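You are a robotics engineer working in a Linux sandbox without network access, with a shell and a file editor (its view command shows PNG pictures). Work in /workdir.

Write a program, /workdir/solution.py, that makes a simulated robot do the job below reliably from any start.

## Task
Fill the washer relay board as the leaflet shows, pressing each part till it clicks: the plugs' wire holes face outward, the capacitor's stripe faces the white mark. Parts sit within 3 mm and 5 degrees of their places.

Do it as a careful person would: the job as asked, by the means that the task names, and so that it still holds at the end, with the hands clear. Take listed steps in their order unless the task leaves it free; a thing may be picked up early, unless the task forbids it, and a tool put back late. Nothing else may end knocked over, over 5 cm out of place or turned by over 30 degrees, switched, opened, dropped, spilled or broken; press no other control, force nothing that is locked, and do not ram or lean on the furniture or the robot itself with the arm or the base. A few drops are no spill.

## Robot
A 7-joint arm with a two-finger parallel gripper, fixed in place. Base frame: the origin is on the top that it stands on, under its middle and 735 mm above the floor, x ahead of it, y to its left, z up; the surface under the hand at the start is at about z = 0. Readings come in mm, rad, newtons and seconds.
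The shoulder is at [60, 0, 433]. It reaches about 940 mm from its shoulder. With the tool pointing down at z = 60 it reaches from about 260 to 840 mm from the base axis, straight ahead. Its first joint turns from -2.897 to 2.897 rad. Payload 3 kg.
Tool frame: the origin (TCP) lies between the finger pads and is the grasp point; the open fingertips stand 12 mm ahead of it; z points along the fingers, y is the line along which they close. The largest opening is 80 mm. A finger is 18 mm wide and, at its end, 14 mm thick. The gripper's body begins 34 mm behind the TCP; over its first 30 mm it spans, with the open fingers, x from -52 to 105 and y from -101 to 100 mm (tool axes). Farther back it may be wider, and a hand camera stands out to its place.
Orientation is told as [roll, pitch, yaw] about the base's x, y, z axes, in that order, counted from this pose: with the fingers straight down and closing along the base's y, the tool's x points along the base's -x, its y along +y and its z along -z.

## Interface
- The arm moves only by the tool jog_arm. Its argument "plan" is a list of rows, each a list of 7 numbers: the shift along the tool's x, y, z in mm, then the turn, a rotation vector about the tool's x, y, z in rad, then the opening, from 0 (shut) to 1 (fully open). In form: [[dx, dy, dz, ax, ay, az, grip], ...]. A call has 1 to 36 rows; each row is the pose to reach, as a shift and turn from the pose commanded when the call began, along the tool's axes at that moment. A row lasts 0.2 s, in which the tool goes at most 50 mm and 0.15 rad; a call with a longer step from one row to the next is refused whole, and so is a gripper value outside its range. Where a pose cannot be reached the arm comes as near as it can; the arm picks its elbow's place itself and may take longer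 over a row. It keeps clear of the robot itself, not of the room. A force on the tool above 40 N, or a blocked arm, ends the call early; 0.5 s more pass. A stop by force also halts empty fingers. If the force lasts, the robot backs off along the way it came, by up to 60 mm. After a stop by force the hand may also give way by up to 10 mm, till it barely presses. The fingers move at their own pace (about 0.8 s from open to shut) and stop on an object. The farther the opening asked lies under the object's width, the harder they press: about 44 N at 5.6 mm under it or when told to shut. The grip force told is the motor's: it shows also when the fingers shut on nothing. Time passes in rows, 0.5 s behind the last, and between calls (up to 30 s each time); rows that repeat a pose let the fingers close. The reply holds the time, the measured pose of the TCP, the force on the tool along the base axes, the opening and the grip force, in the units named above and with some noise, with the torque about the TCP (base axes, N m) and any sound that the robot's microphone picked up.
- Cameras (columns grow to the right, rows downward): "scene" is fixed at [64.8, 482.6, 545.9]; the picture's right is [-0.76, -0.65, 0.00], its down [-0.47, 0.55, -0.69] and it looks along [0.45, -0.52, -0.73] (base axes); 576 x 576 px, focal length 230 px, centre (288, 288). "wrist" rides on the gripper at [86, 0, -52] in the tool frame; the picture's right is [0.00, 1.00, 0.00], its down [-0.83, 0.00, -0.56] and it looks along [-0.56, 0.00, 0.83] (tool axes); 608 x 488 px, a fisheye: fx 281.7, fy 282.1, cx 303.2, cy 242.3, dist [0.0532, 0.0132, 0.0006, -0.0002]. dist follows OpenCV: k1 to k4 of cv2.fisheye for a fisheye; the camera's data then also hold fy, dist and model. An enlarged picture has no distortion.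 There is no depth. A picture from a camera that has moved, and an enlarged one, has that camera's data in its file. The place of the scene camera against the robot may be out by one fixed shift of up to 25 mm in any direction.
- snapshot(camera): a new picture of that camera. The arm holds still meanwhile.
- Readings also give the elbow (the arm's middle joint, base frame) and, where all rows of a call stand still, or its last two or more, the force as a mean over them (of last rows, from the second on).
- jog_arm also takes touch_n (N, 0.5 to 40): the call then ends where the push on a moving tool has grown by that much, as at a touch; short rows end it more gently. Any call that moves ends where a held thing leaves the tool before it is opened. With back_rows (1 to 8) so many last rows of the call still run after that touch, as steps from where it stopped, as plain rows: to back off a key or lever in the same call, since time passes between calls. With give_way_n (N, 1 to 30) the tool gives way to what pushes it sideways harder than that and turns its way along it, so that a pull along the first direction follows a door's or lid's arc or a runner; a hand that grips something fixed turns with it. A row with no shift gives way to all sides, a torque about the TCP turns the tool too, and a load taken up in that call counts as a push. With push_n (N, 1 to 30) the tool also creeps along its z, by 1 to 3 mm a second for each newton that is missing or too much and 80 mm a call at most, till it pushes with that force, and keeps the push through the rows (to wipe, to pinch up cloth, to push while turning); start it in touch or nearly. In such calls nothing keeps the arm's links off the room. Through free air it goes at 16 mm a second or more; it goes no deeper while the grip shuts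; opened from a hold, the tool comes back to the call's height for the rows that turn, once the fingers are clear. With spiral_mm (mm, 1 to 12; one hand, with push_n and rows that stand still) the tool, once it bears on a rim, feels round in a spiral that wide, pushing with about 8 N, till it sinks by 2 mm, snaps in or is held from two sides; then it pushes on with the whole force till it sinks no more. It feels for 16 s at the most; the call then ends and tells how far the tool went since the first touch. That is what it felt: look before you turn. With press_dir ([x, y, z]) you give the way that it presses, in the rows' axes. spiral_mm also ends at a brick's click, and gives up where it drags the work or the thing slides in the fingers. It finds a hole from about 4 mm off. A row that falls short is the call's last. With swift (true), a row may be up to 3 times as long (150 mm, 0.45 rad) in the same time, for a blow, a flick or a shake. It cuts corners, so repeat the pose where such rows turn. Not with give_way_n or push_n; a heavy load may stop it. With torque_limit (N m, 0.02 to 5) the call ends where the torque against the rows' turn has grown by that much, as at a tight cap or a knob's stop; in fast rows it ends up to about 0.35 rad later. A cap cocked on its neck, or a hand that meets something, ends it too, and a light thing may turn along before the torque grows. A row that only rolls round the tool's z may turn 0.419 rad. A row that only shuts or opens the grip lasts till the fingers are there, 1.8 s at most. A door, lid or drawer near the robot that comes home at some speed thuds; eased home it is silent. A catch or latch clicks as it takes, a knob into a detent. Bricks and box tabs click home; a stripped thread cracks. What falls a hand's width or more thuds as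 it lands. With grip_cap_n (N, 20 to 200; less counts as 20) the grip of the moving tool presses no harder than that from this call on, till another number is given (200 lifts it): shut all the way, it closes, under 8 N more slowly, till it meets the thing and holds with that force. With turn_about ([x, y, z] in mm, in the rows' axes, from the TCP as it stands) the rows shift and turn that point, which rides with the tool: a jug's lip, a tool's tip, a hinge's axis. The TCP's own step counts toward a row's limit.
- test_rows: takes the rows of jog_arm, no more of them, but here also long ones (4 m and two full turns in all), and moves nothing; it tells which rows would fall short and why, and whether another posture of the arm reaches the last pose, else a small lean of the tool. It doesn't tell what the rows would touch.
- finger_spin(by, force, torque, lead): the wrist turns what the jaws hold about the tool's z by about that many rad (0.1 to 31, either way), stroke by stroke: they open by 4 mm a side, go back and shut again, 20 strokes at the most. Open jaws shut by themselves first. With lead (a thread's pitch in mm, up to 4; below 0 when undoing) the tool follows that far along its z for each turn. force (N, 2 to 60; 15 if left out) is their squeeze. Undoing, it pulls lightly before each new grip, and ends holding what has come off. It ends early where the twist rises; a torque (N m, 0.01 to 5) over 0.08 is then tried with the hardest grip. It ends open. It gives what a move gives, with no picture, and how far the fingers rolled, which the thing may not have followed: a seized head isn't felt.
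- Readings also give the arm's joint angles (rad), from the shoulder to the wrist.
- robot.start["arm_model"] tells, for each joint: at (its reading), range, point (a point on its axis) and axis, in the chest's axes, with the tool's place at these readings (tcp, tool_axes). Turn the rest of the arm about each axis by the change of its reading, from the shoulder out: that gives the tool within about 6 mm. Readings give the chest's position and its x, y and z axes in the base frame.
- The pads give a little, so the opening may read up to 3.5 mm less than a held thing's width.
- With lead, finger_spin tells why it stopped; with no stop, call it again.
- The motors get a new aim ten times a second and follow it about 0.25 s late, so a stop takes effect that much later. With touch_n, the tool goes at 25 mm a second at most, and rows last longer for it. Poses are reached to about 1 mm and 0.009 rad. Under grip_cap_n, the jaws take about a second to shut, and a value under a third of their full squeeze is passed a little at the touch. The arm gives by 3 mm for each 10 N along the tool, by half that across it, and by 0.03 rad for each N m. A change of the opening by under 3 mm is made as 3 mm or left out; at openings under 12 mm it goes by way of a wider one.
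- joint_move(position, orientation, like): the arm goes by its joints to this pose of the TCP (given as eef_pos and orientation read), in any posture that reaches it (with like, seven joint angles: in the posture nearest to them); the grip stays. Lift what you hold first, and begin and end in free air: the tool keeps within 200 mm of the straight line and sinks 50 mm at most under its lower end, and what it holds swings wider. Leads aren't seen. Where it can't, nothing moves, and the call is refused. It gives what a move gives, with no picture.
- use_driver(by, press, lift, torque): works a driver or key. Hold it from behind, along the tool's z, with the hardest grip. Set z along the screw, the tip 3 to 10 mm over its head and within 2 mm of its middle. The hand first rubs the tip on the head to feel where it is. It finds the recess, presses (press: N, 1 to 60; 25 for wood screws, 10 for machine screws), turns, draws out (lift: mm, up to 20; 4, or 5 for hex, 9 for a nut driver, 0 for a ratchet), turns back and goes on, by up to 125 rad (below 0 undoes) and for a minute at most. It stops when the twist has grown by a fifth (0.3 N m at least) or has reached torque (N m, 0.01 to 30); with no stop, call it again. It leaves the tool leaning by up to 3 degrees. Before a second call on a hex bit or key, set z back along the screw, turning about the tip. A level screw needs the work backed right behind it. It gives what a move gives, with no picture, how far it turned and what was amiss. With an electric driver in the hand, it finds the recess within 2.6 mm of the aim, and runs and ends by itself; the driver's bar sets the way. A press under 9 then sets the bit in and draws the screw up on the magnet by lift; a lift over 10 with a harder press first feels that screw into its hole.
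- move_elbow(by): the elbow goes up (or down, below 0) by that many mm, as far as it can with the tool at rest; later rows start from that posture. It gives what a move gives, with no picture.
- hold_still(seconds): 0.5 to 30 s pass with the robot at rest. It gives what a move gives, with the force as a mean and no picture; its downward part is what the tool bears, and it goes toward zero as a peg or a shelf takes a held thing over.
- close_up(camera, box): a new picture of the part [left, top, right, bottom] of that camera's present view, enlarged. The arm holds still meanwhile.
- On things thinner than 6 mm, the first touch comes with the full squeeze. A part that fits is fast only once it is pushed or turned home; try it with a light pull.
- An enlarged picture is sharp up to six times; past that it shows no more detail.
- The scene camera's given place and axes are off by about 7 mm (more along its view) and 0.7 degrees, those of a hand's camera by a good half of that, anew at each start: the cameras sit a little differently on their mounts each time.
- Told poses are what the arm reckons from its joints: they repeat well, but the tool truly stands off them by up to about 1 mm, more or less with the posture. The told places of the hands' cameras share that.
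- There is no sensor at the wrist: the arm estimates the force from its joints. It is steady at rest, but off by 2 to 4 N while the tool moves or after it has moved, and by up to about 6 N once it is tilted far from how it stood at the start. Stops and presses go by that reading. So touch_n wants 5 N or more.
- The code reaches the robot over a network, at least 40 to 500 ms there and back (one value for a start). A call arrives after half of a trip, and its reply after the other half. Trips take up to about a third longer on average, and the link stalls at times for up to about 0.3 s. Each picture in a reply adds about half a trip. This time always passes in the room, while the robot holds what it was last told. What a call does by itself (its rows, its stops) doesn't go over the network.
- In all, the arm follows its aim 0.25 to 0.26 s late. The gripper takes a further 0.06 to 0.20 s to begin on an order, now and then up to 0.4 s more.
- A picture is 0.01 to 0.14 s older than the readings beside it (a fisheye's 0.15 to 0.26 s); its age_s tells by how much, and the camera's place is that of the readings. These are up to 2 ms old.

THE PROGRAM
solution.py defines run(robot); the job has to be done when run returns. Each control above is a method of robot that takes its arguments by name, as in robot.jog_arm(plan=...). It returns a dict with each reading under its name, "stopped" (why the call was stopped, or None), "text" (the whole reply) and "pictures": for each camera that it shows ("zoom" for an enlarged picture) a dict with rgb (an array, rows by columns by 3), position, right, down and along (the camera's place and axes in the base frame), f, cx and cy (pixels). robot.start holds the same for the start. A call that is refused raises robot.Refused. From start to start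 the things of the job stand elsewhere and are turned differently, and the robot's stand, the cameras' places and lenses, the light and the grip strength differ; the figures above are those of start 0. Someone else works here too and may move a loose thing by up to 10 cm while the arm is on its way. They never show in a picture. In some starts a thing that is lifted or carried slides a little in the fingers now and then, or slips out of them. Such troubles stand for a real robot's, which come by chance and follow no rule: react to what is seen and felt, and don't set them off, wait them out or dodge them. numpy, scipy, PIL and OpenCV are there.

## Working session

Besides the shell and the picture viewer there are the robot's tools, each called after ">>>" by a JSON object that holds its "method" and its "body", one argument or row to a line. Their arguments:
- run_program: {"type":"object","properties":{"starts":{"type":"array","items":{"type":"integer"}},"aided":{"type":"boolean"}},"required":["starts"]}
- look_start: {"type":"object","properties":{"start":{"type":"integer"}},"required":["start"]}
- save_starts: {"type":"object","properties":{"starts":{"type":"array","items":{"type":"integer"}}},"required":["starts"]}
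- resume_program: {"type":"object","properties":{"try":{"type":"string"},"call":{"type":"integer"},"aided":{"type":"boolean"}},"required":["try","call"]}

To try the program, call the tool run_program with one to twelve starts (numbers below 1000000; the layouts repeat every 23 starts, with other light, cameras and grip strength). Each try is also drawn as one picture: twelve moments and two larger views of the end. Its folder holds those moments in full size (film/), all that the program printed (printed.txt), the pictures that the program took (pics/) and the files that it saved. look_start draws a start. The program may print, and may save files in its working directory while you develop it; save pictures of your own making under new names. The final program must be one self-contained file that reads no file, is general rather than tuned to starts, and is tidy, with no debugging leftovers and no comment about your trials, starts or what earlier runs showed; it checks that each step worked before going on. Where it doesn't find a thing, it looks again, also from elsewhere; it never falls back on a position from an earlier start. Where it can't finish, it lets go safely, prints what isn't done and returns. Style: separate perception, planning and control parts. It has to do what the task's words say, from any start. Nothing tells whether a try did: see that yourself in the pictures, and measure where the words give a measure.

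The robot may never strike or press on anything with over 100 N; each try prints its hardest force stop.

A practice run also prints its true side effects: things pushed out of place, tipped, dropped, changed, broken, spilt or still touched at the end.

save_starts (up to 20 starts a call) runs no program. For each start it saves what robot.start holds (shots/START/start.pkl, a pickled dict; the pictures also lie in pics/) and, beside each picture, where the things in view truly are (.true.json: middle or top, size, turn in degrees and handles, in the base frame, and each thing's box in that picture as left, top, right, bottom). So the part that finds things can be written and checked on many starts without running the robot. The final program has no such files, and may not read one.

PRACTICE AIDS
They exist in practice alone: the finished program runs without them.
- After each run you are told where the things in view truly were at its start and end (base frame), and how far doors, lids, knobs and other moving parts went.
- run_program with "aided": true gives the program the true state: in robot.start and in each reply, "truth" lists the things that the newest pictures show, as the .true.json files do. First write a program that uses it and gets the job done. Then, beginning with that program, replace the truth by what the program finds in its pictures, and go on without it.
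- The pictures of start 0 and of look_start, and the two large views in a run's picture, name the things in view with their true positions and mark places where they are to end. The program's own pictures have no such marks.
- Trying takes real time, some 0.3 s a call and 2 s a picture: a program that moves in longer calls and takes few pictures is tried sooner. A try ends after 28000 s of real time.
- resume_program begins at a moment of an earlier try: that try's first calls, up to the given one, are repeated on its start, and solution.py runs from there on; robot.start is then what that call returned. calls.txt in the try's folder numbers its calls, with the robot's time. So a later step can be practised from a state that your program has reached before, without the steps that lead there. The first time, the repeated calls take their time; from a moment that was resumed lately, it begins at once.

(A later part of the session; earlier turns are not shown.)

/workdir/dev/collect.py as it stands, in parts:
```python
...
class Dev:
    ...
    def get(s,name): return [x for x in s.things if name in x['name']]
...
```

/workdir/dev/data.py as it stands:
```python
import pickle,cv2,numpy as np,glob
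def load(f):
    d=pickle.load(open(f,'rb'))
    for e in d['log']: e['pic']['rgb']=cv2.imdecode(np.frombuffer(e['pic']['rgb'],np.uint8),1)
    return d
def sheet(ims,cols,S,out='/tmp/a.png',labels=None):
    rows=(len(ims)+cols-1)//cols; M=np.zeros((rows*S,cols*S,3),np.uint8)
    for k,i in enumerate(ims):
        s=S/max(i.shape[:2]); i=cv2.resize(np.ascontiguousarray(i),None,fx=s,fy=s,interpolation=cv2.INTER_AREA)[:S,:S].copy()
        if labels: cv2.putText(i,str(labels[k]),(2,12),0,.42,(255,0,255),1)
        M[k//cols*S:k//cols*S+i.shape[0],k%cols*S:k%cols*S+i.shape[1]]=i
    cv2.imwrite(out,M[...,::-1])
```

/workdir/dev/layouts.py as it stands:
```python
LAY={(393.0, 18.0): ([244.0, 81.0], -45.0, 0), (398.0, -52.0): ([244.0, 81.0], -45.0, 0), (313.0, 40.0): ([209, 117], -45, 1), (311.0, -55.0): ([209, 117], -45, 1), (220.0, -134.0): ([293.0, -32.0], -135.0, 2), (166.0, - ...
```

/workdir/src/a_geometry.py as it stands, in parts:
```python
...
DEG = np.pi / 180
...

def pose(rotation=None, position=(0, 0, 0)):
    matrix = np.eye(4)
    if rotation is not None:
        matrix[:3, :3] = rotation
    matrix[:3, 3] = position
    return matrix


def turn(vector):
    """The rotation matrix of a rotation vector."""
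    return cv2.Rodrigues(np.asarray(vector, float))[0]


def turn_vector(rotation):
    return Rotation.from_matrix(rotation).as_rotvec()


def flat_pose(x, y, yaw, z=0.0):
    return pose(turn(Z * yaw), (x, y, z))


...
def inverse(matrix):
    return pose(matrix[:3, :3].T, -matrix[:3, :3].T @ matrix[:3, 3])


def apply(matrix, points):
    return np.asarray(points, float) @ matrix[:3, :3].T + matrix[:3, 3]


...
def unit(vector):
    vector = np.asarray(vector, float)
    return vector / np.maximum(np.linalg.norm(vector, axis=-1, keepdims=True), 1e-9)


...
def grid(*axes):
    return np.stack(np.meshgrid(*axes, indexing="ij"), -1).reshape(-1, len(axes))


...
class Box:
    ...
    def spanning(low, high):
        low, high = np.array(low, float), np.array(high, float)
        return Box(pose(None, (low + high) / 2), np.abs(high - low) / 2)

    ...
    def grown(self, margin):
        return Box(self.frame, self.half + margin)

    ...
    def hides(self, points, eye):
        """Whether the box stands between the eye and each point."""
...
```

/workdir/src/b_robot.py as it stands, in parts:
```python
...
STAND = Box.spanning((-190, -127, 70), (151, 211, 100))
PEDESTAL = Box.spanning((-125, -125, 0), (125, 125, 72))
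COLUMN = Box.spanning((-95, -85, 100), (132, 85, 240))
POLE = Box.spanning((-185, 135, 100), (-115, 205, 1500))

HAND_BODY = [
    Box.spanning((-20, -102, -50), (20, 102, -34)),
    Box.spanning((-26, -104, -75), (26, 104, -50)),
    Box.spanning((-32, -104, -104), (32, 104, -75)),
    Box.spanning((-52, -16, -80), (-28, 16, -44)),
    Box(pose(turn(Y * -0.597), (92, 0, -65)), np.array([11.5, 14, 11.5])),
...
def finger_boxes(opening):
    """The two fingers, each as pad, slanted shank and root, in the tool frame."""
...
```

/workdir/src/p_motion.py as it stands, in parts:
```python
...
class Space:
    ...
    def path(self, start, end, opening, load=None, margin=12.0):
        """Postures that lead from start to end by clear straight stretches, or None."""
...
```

View /tmp/a.png

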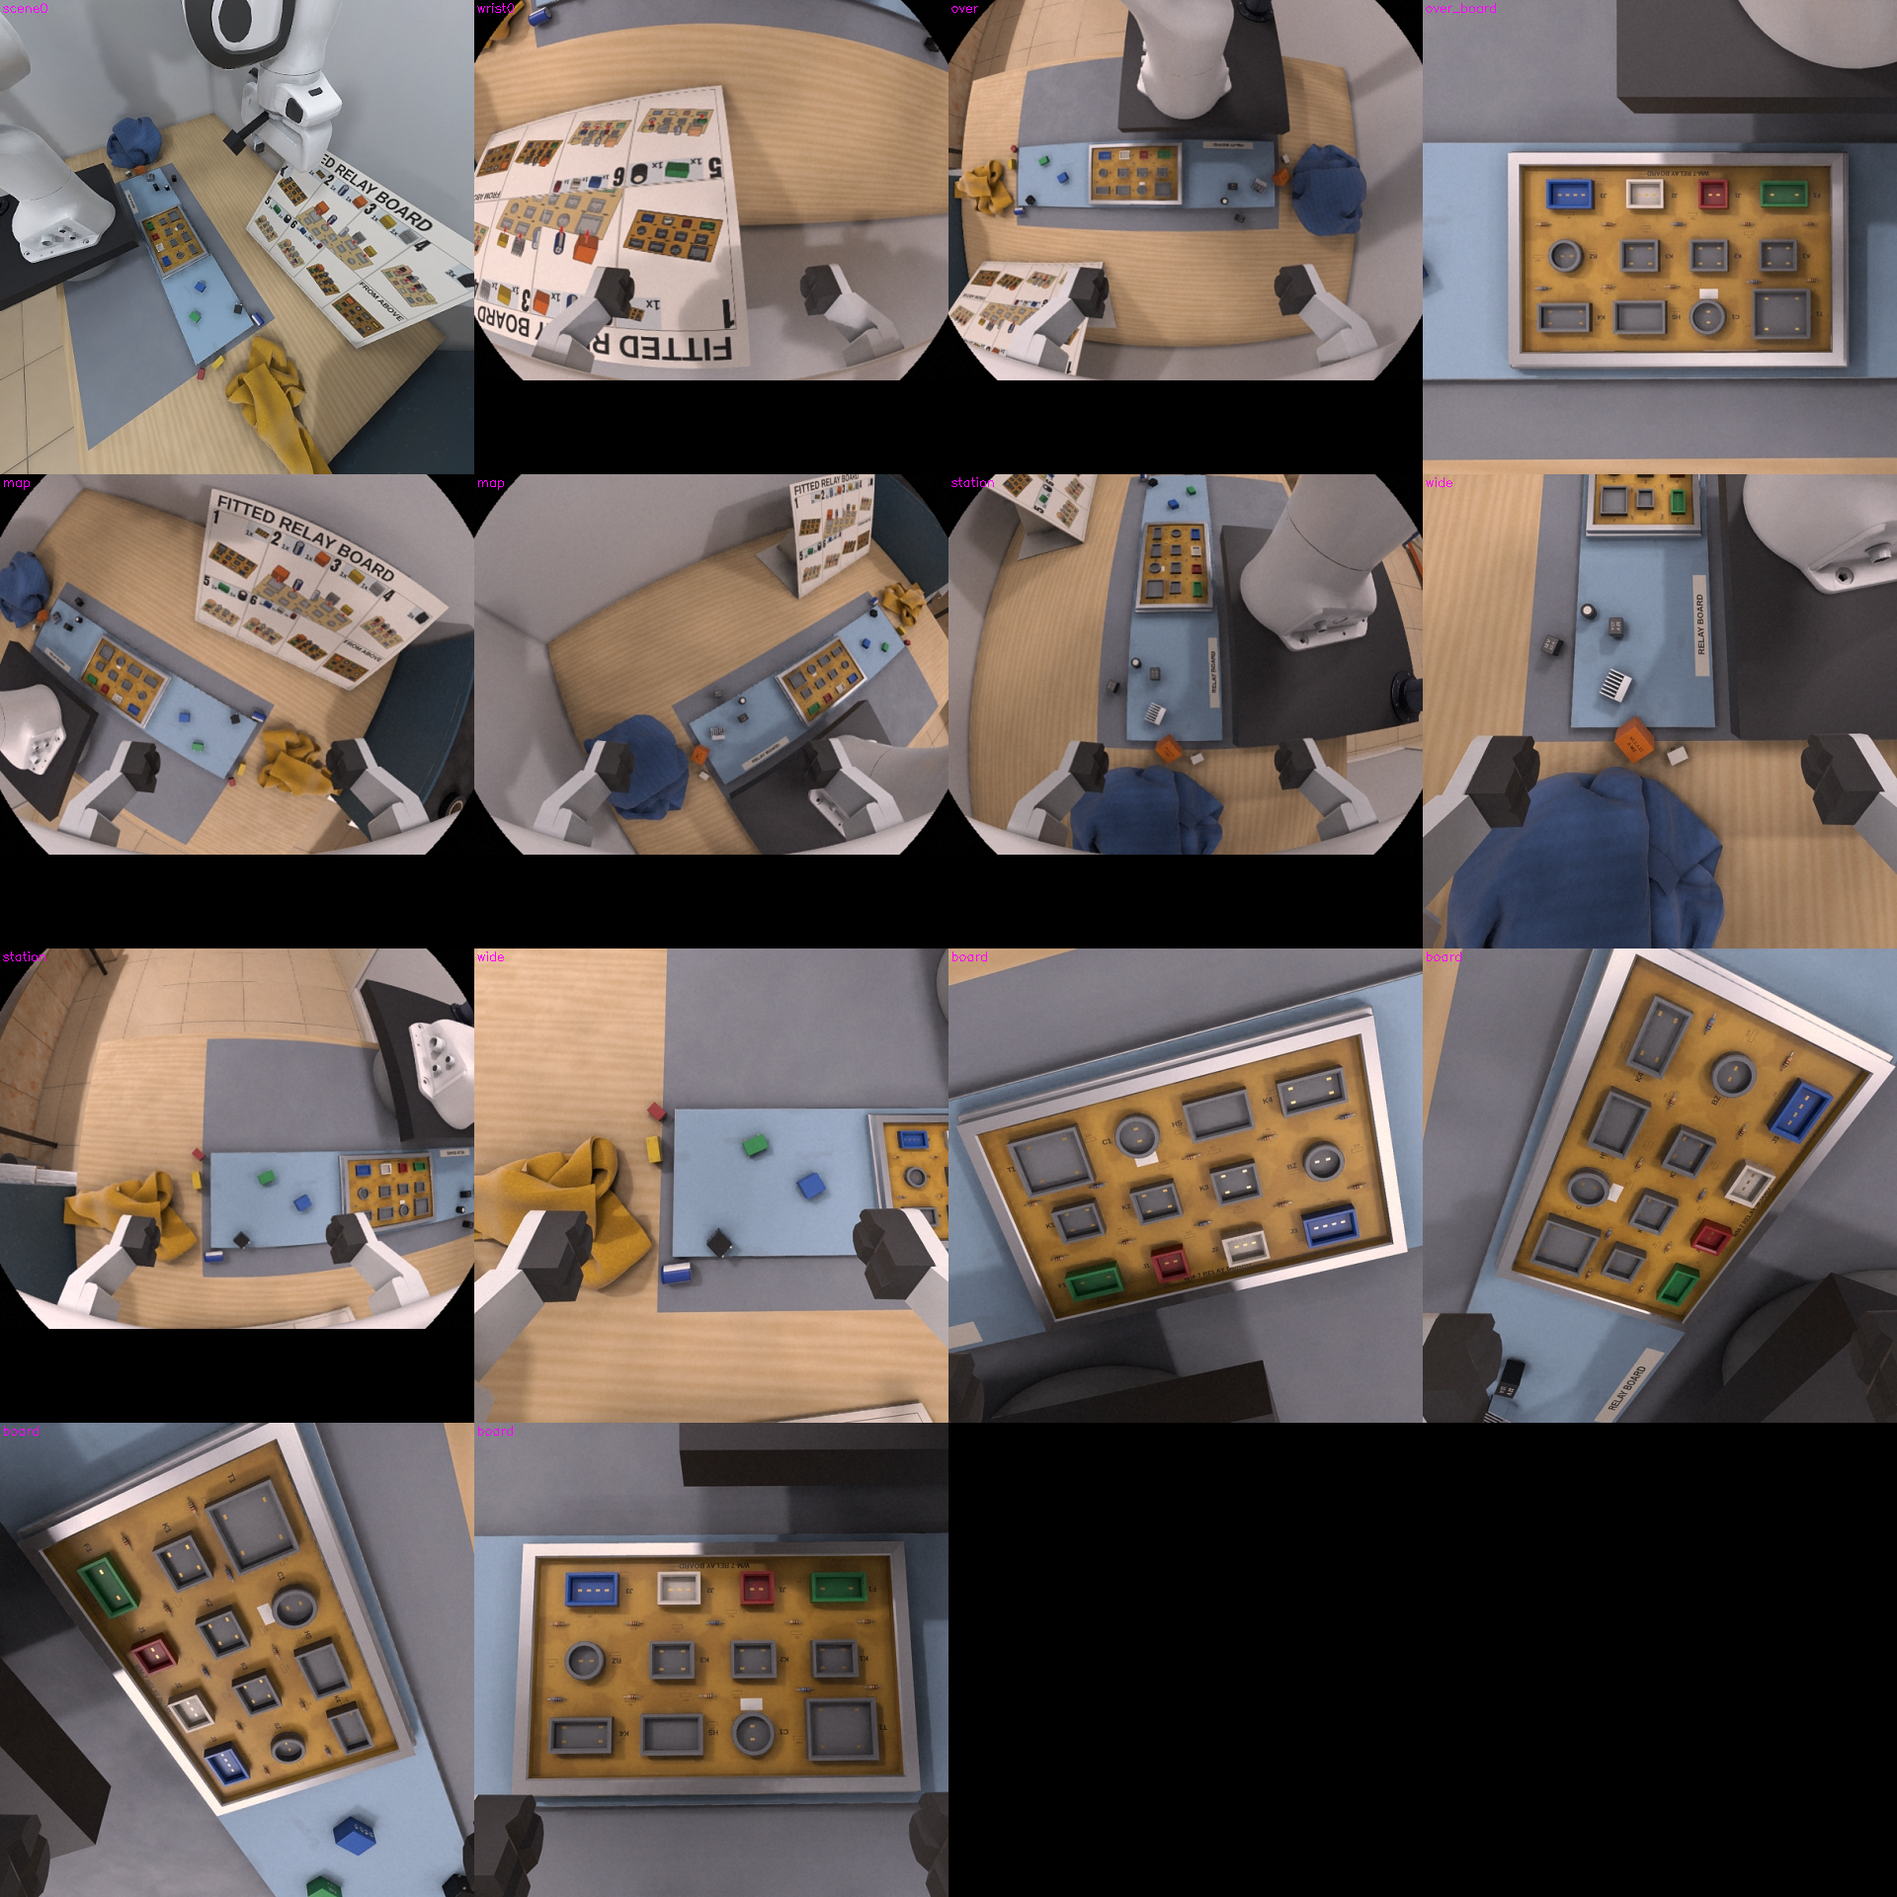

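View /tmp/b.png

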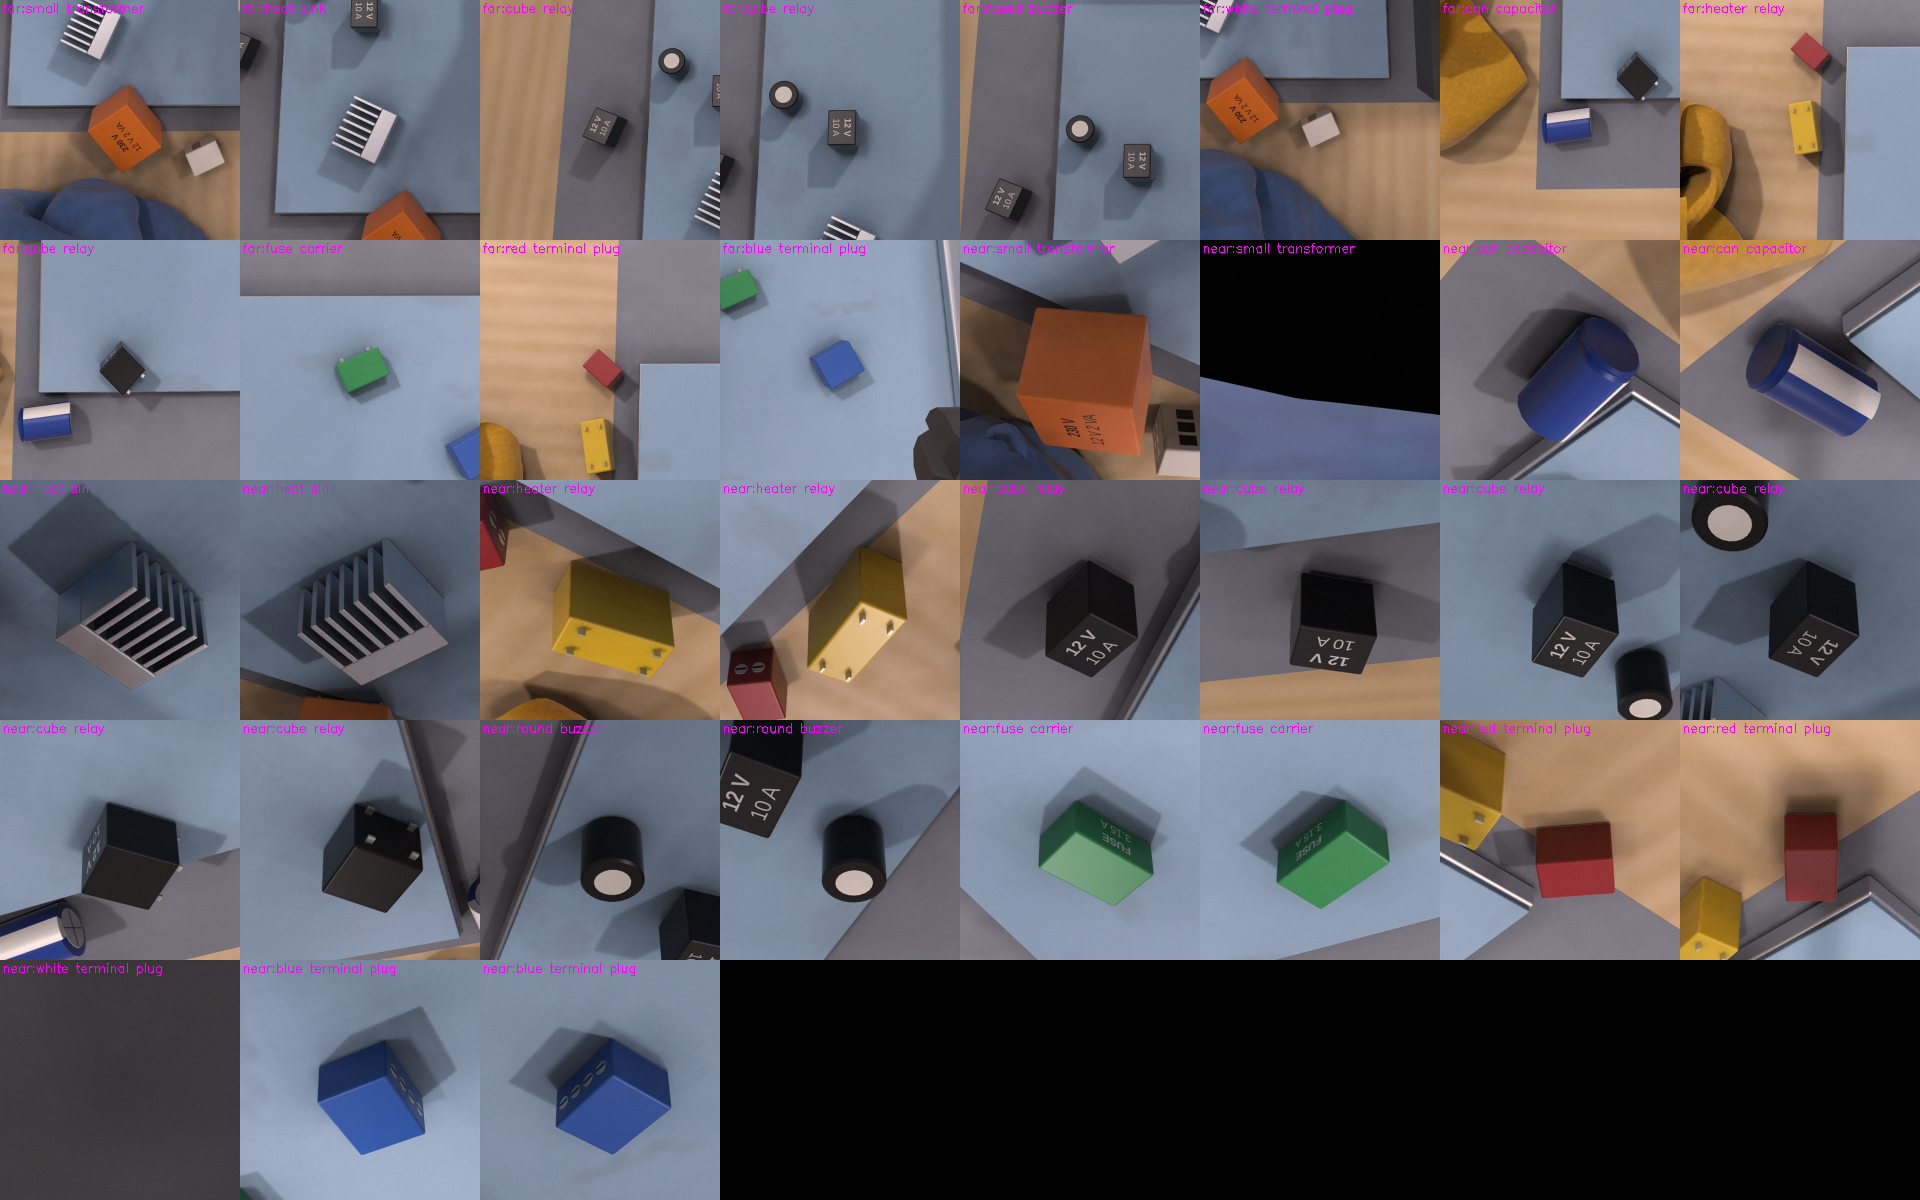

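```bash
cd /workdir && cat > /tmp/v.py <<'E'
import sys; sys.path.insert(0,'dev')
from data import *
exec(open('src/a_geometry.py').read()); exec(open('dev/layouts.py').read())
BP={v[2]:flat_pose(*v[0],v[1]*DEG) for v in LAY.values()}
ims=[]
for k in range(23):
    d=load(f'data/{k}.pkl')
    L=[e for e in d['log'] if e['tag']=='board']
    p=L[0]['pic']
    u,v=np.meshgrid(np.arange(-115,115,.5),np.arange(75,-75,-.5))
    P=apply(BP[k],np.stack([u,v,0*u+27],-1))-p['position']
    z=P@np.array(p['along']); x=P@np.array(p['right'])/z*p['f']+p['cx']; y=P@np.array(p['down'])/z*p['f']+p['cy']
    i=cv2.remap(p['rgb'],x.astype('f4'),y.astype('f4'),1); cv2.putText(i,str(k),(2,14),0,.5,(255,0,255),1); ims.append(i)
ims.append(ims[0]*0)
cv2.imwrite('/tmp/a.png',np.vstack([np.hstack(ims[i*4:i*4+4]) for i in range(6)])[...,::-1])
E
python3 /tmp/v.py
```

```text
(no output)
```

View /tmp/a.png

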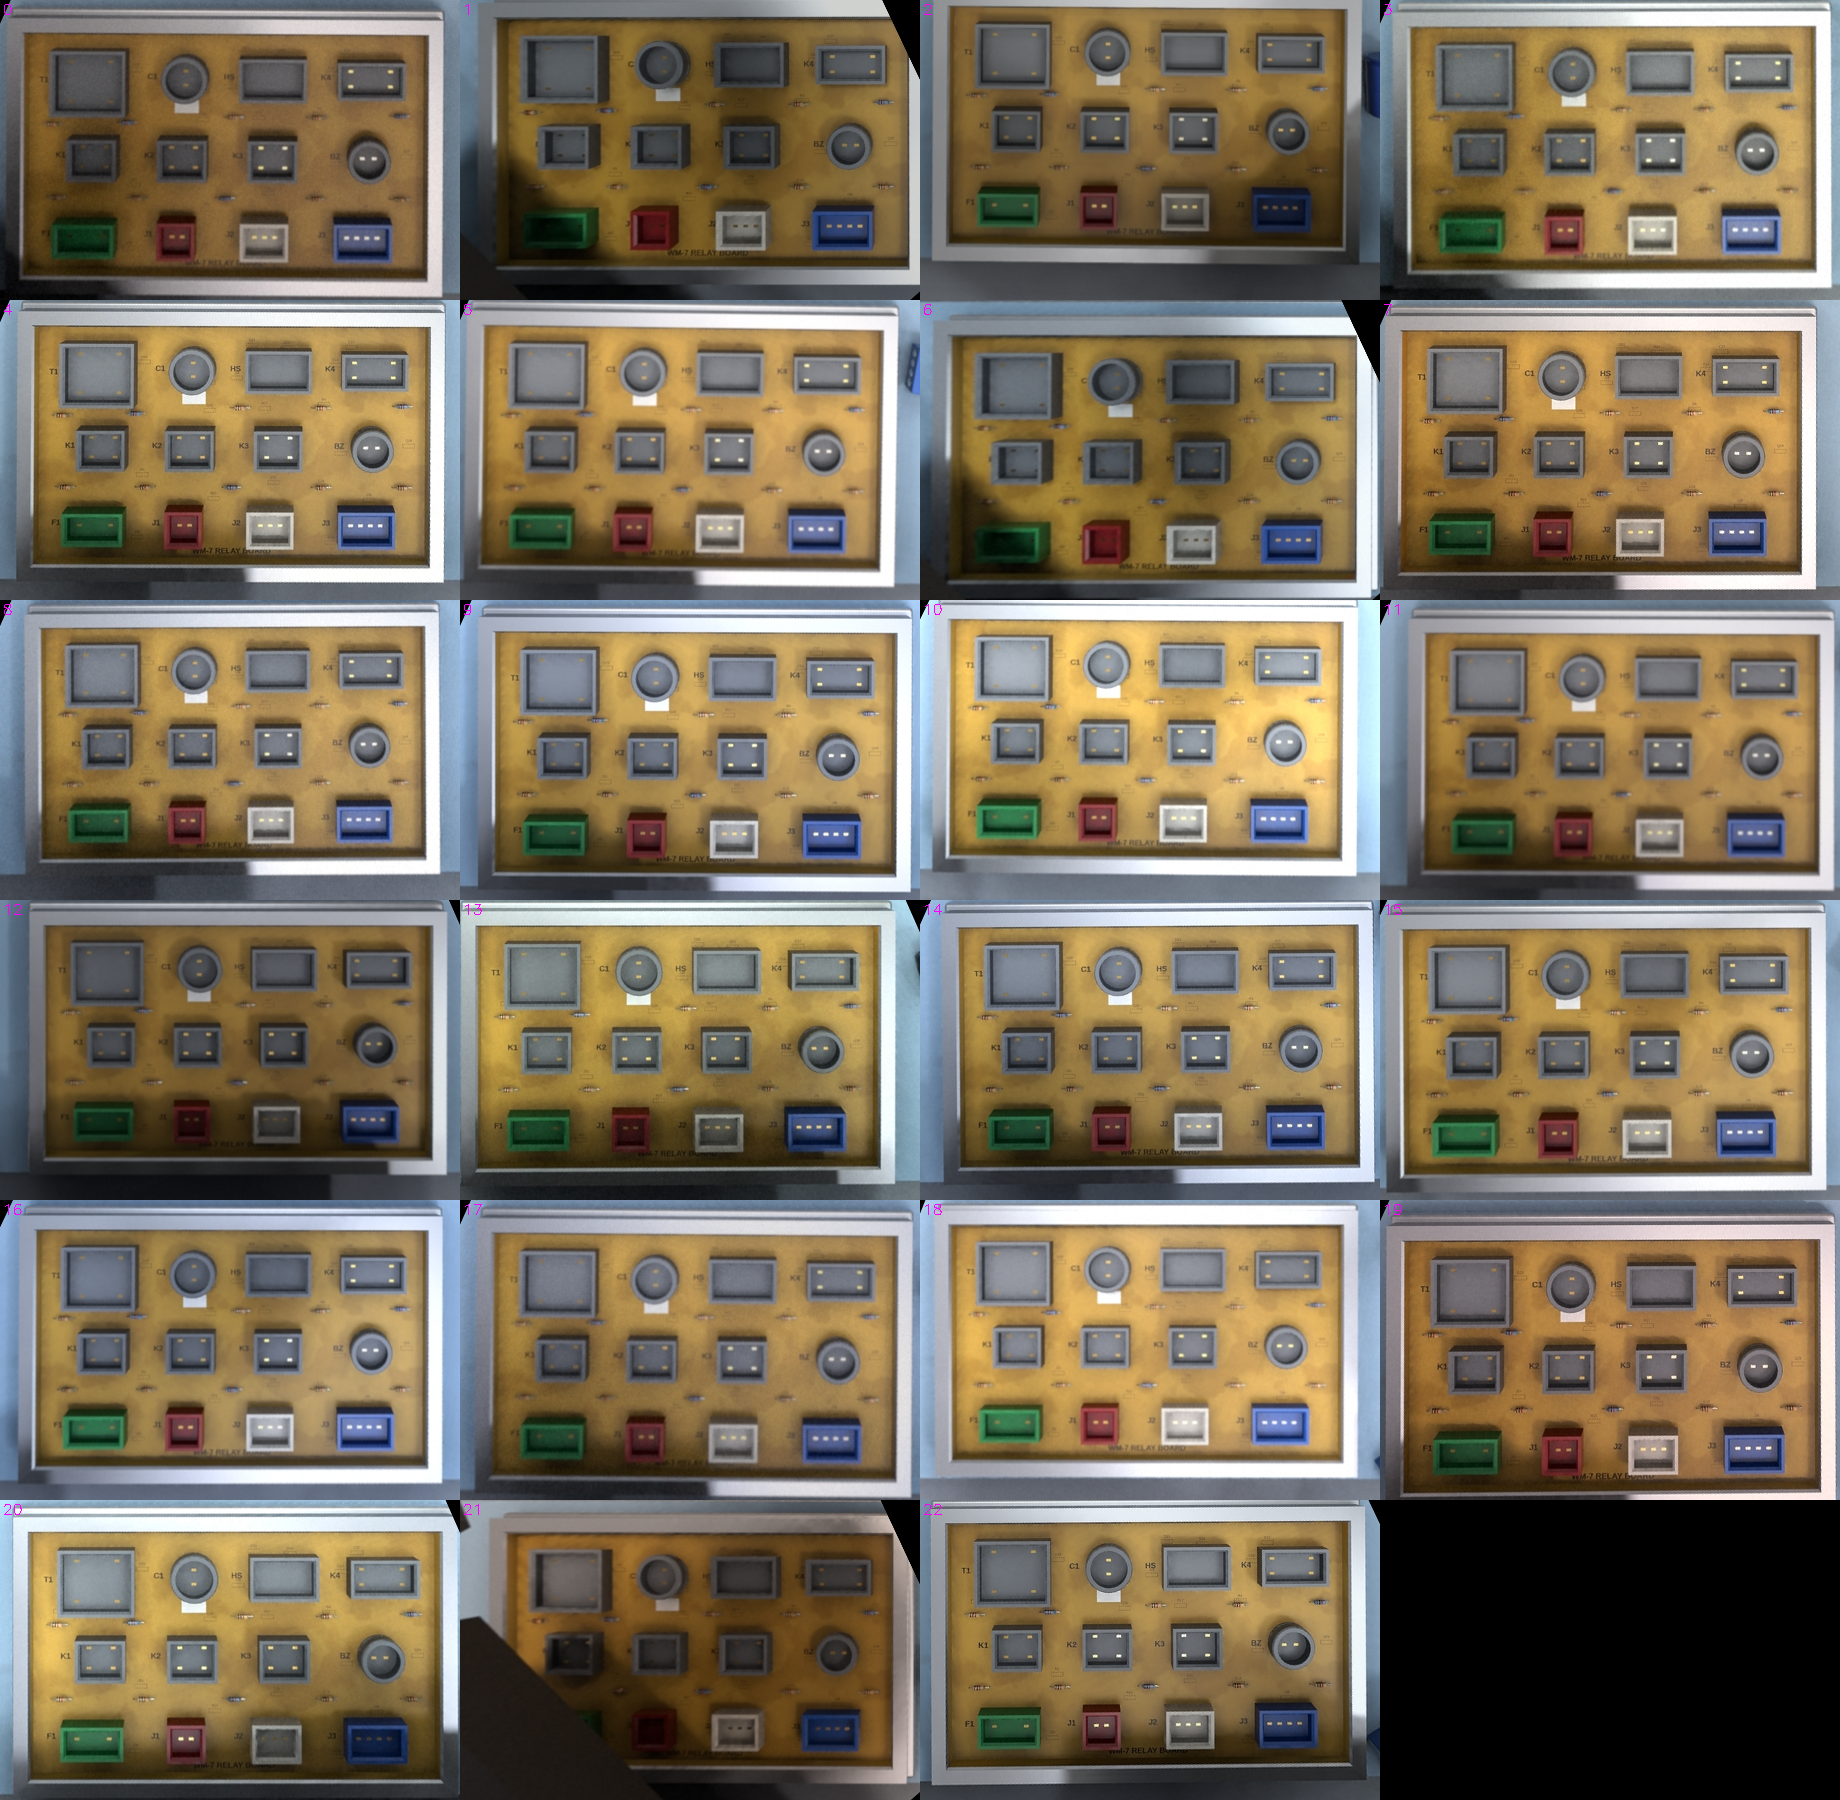

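```bash
cd /workdir && cat > src/d_views.py <<'E'


# ======================================================================================
# Perception: pictures, and fitting wire models to them
# ======================================================================================

CAMERA_MOUNT = pose(turn(Y * -0.5974) @ turn(Z * np.pi / 2), (86.4, 0, -51.8))


def nudge(change):
    """The pose of a small shift and turn, given as six numbers."""
    return pose(turn(change[3:6]), change[:3])


class Lens:
    """What all pictures of the hand's camera share: the error of its mount and its colour cast."""

    def __init__(self):
        self.error = np.zeros(6)
        self.balance = np.ones(3, np.float32)


class View:
    """One picture of the hand's camera, with the hand as it stood."""

    def __init__(self, picture, lens, opening):
        self.rgb, self.lens, self.opening = np.asarray(picture["rgb"]), lens, opening
        axes = np.column_stack([picture[name] for name in ("right", "down", "along")])
        self.told = pose(Rotation.from_matrix(axes).as_matrix(), picture["position"])
        self.tool = self.told @ inverse(CAMERA_MOUNT)
        self.focal = np.array([picture["f"], picture.get("fy", picture["f"])], float)
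        self.centre = np.array([picture["cx"], picture["cy"]], float)
        self.bend = picture.get("dist") if "fish" in str(picture.get("model")) else None

    @property
    def camera(self):
        return self.told @ nudge(self.lens.error)

    @property
    def eye(self):
        return self.camera[:3, 3]

    def pixels(self, points, camera=None):
        seen = apply(inverse(self.camera if camera is None else camera), points)
        if self.bend is None:
            return seen[..., :2] / np.maximum(seen[..., 2:], 1e-3) * self.focal + self.centre
        angle = np.arctan2(np.linalg.norm(seen[..., :2], axis=-1, keepdims=True), seen[..., 2:])
        radius = angle * (1 + sum(k * angle ** (2 * n + 2) for n, k in enumerate(self.bend)))
        return unit(seen[..., :2]) * radius * self.focal + self.centre

    def scale(self, point):
        """Pixels to a millimetre at a point."""
        return self.focal[0] / np.linalg.norm(point - self.eye)

    def covers(self, pixels, border=2):
        inside = ((pixels > border) & (pixels < np.array(self.rgb.shape[1::-1]) - 1 - border)).all(-1)
        return inside if self.bend is None else inside & (np.linalg.norm(pixels - self.centre, axis=-1) < 322)

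    def shows(self, points, screens=()):
        """Whether points lie in the picture with neither the hand, the robot nor a screen before them."""
        shown, eye = self.covers(self.pixels(points)), self.eye
        hand = [box.grown(2.5).placed(self.tool) for box in finger_boxes(self.opening) + HAND_BODY[:1]]
        for box in [*hand, *BASE_BOXES, *screens]:
            shown &= ~box.hides(points, eye)
        return shown

    @functools.cached_property
    def tones(self):
        """The picture on a logarithmic scale, so that contrast counts alike in light and in shade."""
        return cv2.GaussianBlur(np.log(self.rgb.astype(np.float32) + 24), (0, 0), 0.8)

    def colours(self, points):
        """The colours seen at points, freed from the camera's cast."""
        return sample(self.rgb, self.pixels(points)).astype(np.float32) * self.lens.balance


def sample(image, pixels):
    flat = np.asarray(pixels, np.float32).reshape(-1, 2)
    padded = np.zeros((-(-len(flat) // 1024) * 1024 or 1024, 2), np.float32)
    padded[:len(flat)] = flat
    values = cv2.remap(image, padded.reshape(-1, 1024, 2), None, cv2.INTER_LINEAR, borderMode=cv2.BORDER_REPLICATE)
    return values.reshape(len(padded), -1)[:len(flat)].reshape(*np.shape(pixels)[:-1], *image.shape[2:])


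@dataclass
class Wire:
    """Points on the edges of a body, each with the edge's direction and the normals of its two faces."""
    points: np.ndarray
    tangents: np.ndarray
    normals: np.ndarray
    smooth: np.ndarray

    @staticmethod
    def joined(wires):
        return Wire(*map(np.concatenate, zip(*(vars(wire).values() for wire in wires))))

    @staticmethod
    def line(start, end, normals, step, smooth=False):
        count = max(1, round(np.linalg.norm(end - start) / step))
        points = start + (end - start) * ((np.arange(count) + 0.5) / count)[:, None]
        return Wire(points, np.tile(unit(end - start), (count, 1)), np.tile(normals, (count, 1, 1)),
                    np.full(count, smooth))

    @staticmethod
    def prism(outline, low, high, step):
        """A convex outline, anticlockwise, drawn up from one height to another."""
        corners = np.column_stack([outline, np.zeros(len(outline))])
        sides = unit(np.cross(np.roll(corners, -1, 0) - corners, Z))
        wires = []
        for start, end, side, before in zip(corners, np.roll(corners, -1, 0), sides, np.roll(sides, 1, 0)):
            wires += [Wire.line(start + Z * high, end + Z * high, (side, Z), step),
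                      Wire.line(start + Z * low, end + Z * low, (side, -Z), step),
                      Wire.line(start + Z * low, start + Z * high, (side, before), step, side @ before > 0.9)]
        return Wire.joined(wires)

    @staticmethod
    def drawn(outline, height, step):
        """An outline that lies on a level face."""
        corners = np.column_stack([outline, np.full(len(outline), height)])
        return Wire.joined([Wire.line(a, b, (Z, Z), step) for a, b in zip(corners, np.roll(corners, -1, 0))])

    def only(self, chosen):
        return Wire(*(values[chosen] for values in vars(self).values()))

    def placed(self, matrix):
        return Wire(apply(matrix, self.points), self.tangents @ matrix[:3, :3].T, self.normals @ matrix[:3, :3].T,
                    self.smooth)

    def facing(self, eye):
        """Which points can be seen from the eye, and which of them lie on the body's outline."""
        front = np.einsum("nki,ni->nk", self.normals, unit(eye - self.points)) > 0
        outline = front[:, 0] != front[:, 1]
        return outline | (front[:, 0] & ~self.smooth), outline


def rectangle(length, width):
    return np.array([(1, 1), (-1, 1), (-1, -1), (1, -1)]) * (length / 2, width / 2)


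def circle(diameter, corners=36):
    angles = np.arange(corners) * 2 * np.pi / corners
    return np.column_stack([np.cos(angles), np.sin(angles)]) * diameter / 2


def edge_profiles(view, wire, reach, camera=None):
    """Pixels and picture normals of a placed wire, and the contrast at steps along each normal."""
    pixels = view.pixels(wire.points, camera)
    along = unit(view.pixels(wire.points + 0.2 * wire.tangents, camera) - pixels)
    across = along[:, ::-1] * (1, -1)
    scale = view.scale(wire.points.mean(0))
    step = max(0.5, 0.12 * scale)
    offsets = np.arange(-int(reach * scale / step) - 3, int(reach * scale / step) + 4) * step
    places = pixels[:, None] + across[:, None] * offsets[:, None]
    tones = sum(sample(view.tones, places + along[:, None] * shift * max(1, 0.4 * scale)) for shift in (-1, 0, 1)) / 3
    return pixels, across, offsets[2:-2], np.linalg.norm(tones[:, 4:] - tones[:, :-4], axis=-1)


def nearest_edges(view, wire, reach, camera):
    """For each point of a placed wire, the pixel of the likeliest edge, the normal there and a weight."""
    pixels, across, offsets, contrast = edge_profiles(view, wire, reach, camera)
    peaks = (contrast[:, 1:-1] >= contrast[:, :-2]) & (contrast[:, 1:-1] > contrast[:, 2:])
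    merit = peaks * np.sqrt(contrast[:, 1:-1]) * np.exp(-0.7 * (offsets[1:-1] / offsets[-1]) ** 2)
    best, rows = merit.argmax(1) + 1, np.arange(len(pixels))
    before, peak, after = (contrast[rows, best + k] for k in (-1, 0, 1))
    finer = np.clip((after - before) / (2 * (2 * peak - before - after) + 1e-6), -0.5, 0.5)
    found = pixels + across * (offsets[best] + finer * (offsets[1] - offsets[0]))[:, None]
    return found, across, peaks.any(1) * np.clip((peak - 0.04) / 0.16, 0, 1)


def fit_wire(views, wire_for, arrange, values, leeway, reaches):
    """Adjusts values till a wire model lies on the edges in the pictures.

    wire_for(view, place) gives the points of the model to use, and arrange(values, index) the poses of the
    model and of the camera for a view. Values leave zero by about their leeway. Gives the values, and the
    share of the model's points that lie on an edge.
    """
    values, leeway = np.array(values, float), np.array(leeway, float)
    steps = np.diag(np.minimum(leeway, 1) * 1e-3)
    agreement = 0.0
    for reach in reaches:
        slopes, misses, weights = [], [], []
        for index, view in enumerate(views):
            place, camera = arrange(values, index)
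            wire = wire_for(view, place)
            if len(wire.points) < 8:
                continue
            found, across, weight = nearest_edges(view, wire.placed(place), reach, camera)
            across = across / view.scale(apply(place, wire.points.mean(0)))

            def miss(trial):
                model, eye = arrange(trial, index)
                return ((found - view.pixels(apply(model, wire.points), eye)) * across).sum(1)

            misses.append(miss(values))
            slopes.append(np.column_stack([(misses[-1] - miss(values + step)) / step.sum() for step in steps]))
            weights.append(weight)
        if not misses:
            break
        slope, left, weight = np.concatenate(slopes), np.concatenate(misses), np.concatenate(weights)
        change = np.zeros(len(values))
        for spread in (0.6, 0.4, 0.3):
            trust = weight / (1 + ((left - slope @ change) / (spread * reach)) ** 2) ** 2
            change = np.linalg.solve(slope.T @ (slope * trust[:, None]) + np.diag(leeway ** -2),
                                     slope.T @ (trust * left) - values / leeway ** 2)
        values += change
        agreement = np.mean(np.minimum(2 * weight, 1) * np.exp(-((left - slope @ change) / 0.45) ** 2))
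    return values, agreement
E
python3 - <<'E'
import re
s=open('/workdir/src/b_robot.py').read()
if 'BASE_BOXES' not in s:
    s=s.replace("POLE = Box.spanning((-185, 135, 100), (-115, 205, 1500))\n","POLE = Box.spanning((-185, 135, 100), (-115, 205, 1500))\nBASE_BOXES = [STAND, PEDESTAL, COLUMN, POLE]\n")
open('/workdir/src/b_robot.py','w').write(s)
E
cat > dev/lib.py <<'E'
import sys,glob,time,pickle; sys.path.insert(0,'/workdir/dev')
from data import load,sheet
for _f in sorted(glob.glob('/workdir/src/*.py')): exec(compile(open(_f).read(),_f,'exec'))
exec(open('/workdir/dev/layouts.py').read())
BP={v[2]:flat_pose(*v[0],v[1]*DEG) for v in LAY.values()}
np.set_printoptions(precision=3,suppress=True,linewidth=170)
def dataset(k):
    d=load(f'/workdir/data/{k}.pkl'); lens=Lens(); V={}
    for e in d['log']:
        if e['tag']=='scene0': continue
        v=View(e['pic'],lens,e['open']); v.P=e['P']; v.true_tool=e['tool']; V.setdefault(e['tag'],[]).append(v)
    return V,lens,d['things']
def draw(view,pts,col=(255,0,255),im=None,up=1):
    im=cv2.resize(view.rgb,None,fx=up,fy=up,interpolation=cv2.INTER_CUBIC) if im is None else im
    for p in view.pixels(pts): 
        q=np.round((p+.5)*up-.5).astype(int)
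        if 0<=q[0]<im.shape[1] and 0<=q[1]<im.shape[0]: im[q[1],q[0]]=col; im[q[1],q[0]-1]=col; im[q[1]-1,q[0]]=col
    return im
def save(im,f='/tmp/a.png'): cv2.imwrite(f,np.ascontiguousarray(im[...,::-1]))
E
cat > /tmp/v.py <<'E'
exec(open('/workdir/dev/lib.py').read())
d=load('data/19.pkl')
for e in d['log'][1:4]: print({k:v for k,v in e['pic'].items() if k!='rgb'})
for k in (19,3,8):
  V,lens,th=dataset(k)
  for t in ('wrist0','over','board'):
    for v in V[t][:2]:
        M=inverse(v.true_tool)@v.told; print(t,M[:3,3],turn_vector(CAMERA_MOUNT[:3,:3].T@M[:3,:3]))
E
python3 /tmp/v.py
```

```text
{'position': array([ 406.1, -212.8,  311.6]), 'right': array([-0.002,  1.   , -0.   ]), 'down': array([0.827, 0.002, 0.562]), 'along': array([ 0.562,  0.001, -0.827]), 'f': 281.7, 'cx': 303.2, 'cy': 242.3, 'fy': 282.1, 'dist': array([ 0.053,  0.013,  0.001, -0.   ]), 'model': 'fisheye', 'age_s': 0.194}
{'position': array([269.7,  -1. , 520.2]), 'right': array([-0.   ,  1.   ,  0.004]), 'down': array([1.   , 0.   , 0.005]), 'along': array([ 0.005,  0.004, -1.   ]), 'f': 281.7, 'cx': 303.2, 'cy': 242.3, 'fy': 282.1, 'dist': array([ 0.053,  0.013,  0.001, -0.   ]), 'model': 'fisheye', 'age_s': 0.171}
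{'position': array([269.8,  -1.1, 520.2]), 'right': array([0.   , 1.   , 0.004]), 'down': array([ 1.   , -0.   ,  0.004]), 'along': array([ 0.004,  0.004, -1.   ]), 'f': 957.7, 'cx': 555.6, 'cy': 399.9, 'age_s': 0.187}
wrist0 [ 86.101  -0.532 -51.999] [0.    0.001 0.001]
over [ 86.137  -0.658 -52.273] [0.002 0.001 0.   ]
board [ 87.213   0.834 -51.788] [-0.003 -0.003 -0.001]
board [ 86.801  -0.134 -51.839] [-0.     0.001 -0.001]
wrist0 [ 86.7     0.027 -52.2  ] [0.    0.001 0.   ]
over [ 86.77   -0.371 -51.243] [0.    0.001 0.   ]
board [ 86.032  -0.219 -51.853] [ 0.001 -0.001 -0.   ]
board [ 86.145   0.339 -52.125] [ 0.001 -0.002 -0.002]
wrist0 [ 86.1    -0.128 -50.2  ] [-0.001  0.     0.001]
over [ 86.184  -0.614 -50.12 ] [-0.     0.003  0.002]
board [ 84.973   0.313 -50.062] [-0.001 -0.002  0.002]
board [ 85.129   0.329 -50.633] [-0.    -0.001 -0.001]
```

```bash
cd /workdir && python3 - <<'E'
s=open('src/d_views.py').read()
s=s.replace('''    def __init__(self, picture, lens, opening):
        self.rgb, self.lens, self.opening = np.asarray(picture["rgb"]), lens, opening''','''    def __init__(self, picture, lens, tool, opening):
        self.rgb, self.lens, self.tool, self.opening = np.asarray(picture["rgb"]), lens, tool, opening''')
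s=s.replace("        self.tool = self.told @ inverse(CAMERA_MOUNT)\n","")
s=s.replace('''        return self.focal[0] / np.linalg.norm(point - self.eye)''','''        offset = point - self.told[:3, 3]
        return self.focal[0] / (max(offset @ self.told[:3, 2], 20) if self.bend is None else np.linalg.norm(offset))''')
open('src/d_views.py','w').write(s)
s=open('dev/lib.py').read()
s=s.replace("View(e['pic'],lens,e['open'])","View(e['pic'],lens,e['tool'],e['open'])")
open('dev/lib.py','w').write(s)
E
cat > dev/fitboard.py <<'E'
exec(open('/workdir/dev/lib.py').read())
S=dict(T1=(-68.5,36,32,27),C1=(-20.5,38,18,0),HS=(23.5,38,28,16),K4=(73,38,28,13),K1=(-66,-2.5,19,15),K2=(-21,-2.5,19,15),K3=(24,-2.5,19,15),BZ=(72.5,-2.5,16,0),F=(-70,-42.5,25,11),R=(-24,-42.5,13,13),W=(20.5,-42.5,18,13),B=(69.5,-42.5,23,13))
def sock(u,v,a,b,wall=3.,clr=.6,top=27,low=19,step=1.5):
    f=(lambda g:circle(a+2*g)) if b==0 else (lambda g:rectangle(a+2*g,b+2*g))
    return Wire.joined([Wire.prism(f(wall),low,top,step),Wire.drawn(f(clr),top,step)]).placed(flat_pose(u,v,0))
def model(S):
    return Wire.joined([sock(*s) for s in S.values()])
W=model(S)
def wire_for(view,place,W=W):
    w=W.placed(place); ok=w.facing(view.eye)[0]&view.shows(w.points); return W.only(ok)
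out=[]
for k in (4,7,14,20,22,19):
    V,lens,th=dataset(k)
    for v in V['board']:
        w=wire_for(v,BP[k]).placed(BP[k])
        # coarse shift
        px=v.pixels(w.points); al=unit(v.pixels(w.points+.2*w.tangents)-px); n=al[:,::-1]*(1,-1)
        t=cv2.GaussianBlur(v.tones,(0,0),1); gx,gy=cv2.Sobel(t,-1,1,0),cv2.Sobel(t,-1,0,1)
        sh=grid(np.arange(-36,37,2),np.arange(-36,37,2)); P=px[::3][None]+sh[:,None]
        sc=np.sqrt(np.linalg.norm(sample(gx,P)*n[::3,:1]+sample(gy,P)*n[::3,1:],axis=-1)).mean(1)
        s=sh[sc.argmax()]/v.scale(BP[k][:3,3])
        base=BP[k]; cam=v.told@nudge([-s[0],-s[1],0,0,0,0])
        val,ag=fit_wire([v],wire_for,lambda p,i:(base@nudge(p),cam),np.zeros(6),[10,10,10,.05,.05,.05],[2,1.5,1.2,1,1,.8,.8])
        print(k,s,val,ag); v.told=base@inverse(nudge(val))@inverse(base)@cam; out.append((v,base))
pickle.dump([(v.rgb,v.told,v.focal,v.centre,v.tool,b) for v,b in out],open('/tmp/bv.pkl','wb'))
v,b=out[4]; save(np.hstack([draw(v,wire_for(v,b).placed(b).points,up=1.5) for v,b in out[4:6]]))
E
python3 dev/fitboard.py
```

```text
4 [ 0.    -1.876] [-1.085 -2.191 -3.779 -0.001  0.01  -0.009] 0.6182158678069265
4 [ 0.    -1.947] [-2.536 -1.351 -3.23  -0.017  0.011 -0.001] 0.6068256633602273
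4 [ 0.947 -1.894] [ 1.831 -1.179 -2.842  0.001 -0.002 -0.003] 0.5890772660401049
4 [0.975 0.   ] [ 0.242 -0.332 -4.144 -0.012 -0.001 -0.007] 0.6215864481212457
7 [-4.704  2.822] [-0.335 -1.092 -2.863 -0.007  0.011 -0.006] 0.6205893187983901
7 [-3.904  0.976] [-2.032 -1.067 -2.326 -0.019  0.016 -0.002] 0.6245027369746584
7 [-5.663  1.888] [ 1.725 -0.201 -1.797 -0.005 -0.005 -0.004] 0.5936901224032485
7 [-5.858  0.976] [-0.626 -0.101 -2.723 -0.007  0.001  0.002] 0.6225096163980753
14 [ 3.76 -1.88] [-0.711 -0.402 -1.379  0.003  0.006  0.003] 0.6097549763459795
14 [ 2.923 -1.948] [-1.322 -0.659 -1.66  -0.01   0.008  0.006] 0.5941017344811459
14 [ 1.896 -2.844] [ 0.531 -0.76  -1.137 -0.003  0.002  0.006] 0.5855276136264026
14 [ 1.951 -2.927] [-0.267  0.053 -1.244 -0.013  0.001  0.01 ] 0.6173196859483787
20 [1.875 3.75 ] [-0.161 -0.281  1.275 -0.032 -0.005  0.002] 0.5529940393474327
20 [0.946 3.783] [ 2.839  0.394  2.951 -0.019  0.001  0.002] 0.5530952265345873
20 [0.97 3.88] [-2.09   0.732  3.208 -0.014  0.001  0.001] 0.5526480088227934
20 [0.    3.901] [ 0.034  0.059  4.458  0.019 -0.011  0.   ] 0.56117019664874
22 [ 0.    -2.903] [-0.122 -0.098  1.419 -0.004  0.014  0.001] 0.6143221996618465
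22 [ 0.    -1.944] [-0.16  -0.333  0.605 -0.01   0.013 -0.   ] 0.6287944090243172
22 [ 0.981 -1.962] [-0.266 -0.073  0.072 -0.    -0.007  0.003] 0.5739617337552144
22 [ 0.983 -0.983] [ 0.076 -0.391  0.626 -0.023 -0.003  0.008] 0.604935461243619
19 [2.822 7.524] [ 0.534  0.074  1.759 -0.046  0.009  0.002] 0.5500169069861965
19 [0.976 6.832] [ 2.659  0.199  2.91  -0.022  0.002  0.001] 0.5313005474171009
19 [3.778 5.667] [ 1.377 -0.266 -1.679  0.006 -0.018 -0.001] 0.4421680531142575
19 [1.955 8.797] [ 0.258 -0.    -0.798 -0.004  0.005 -0.006] 0.39025288319762635
```

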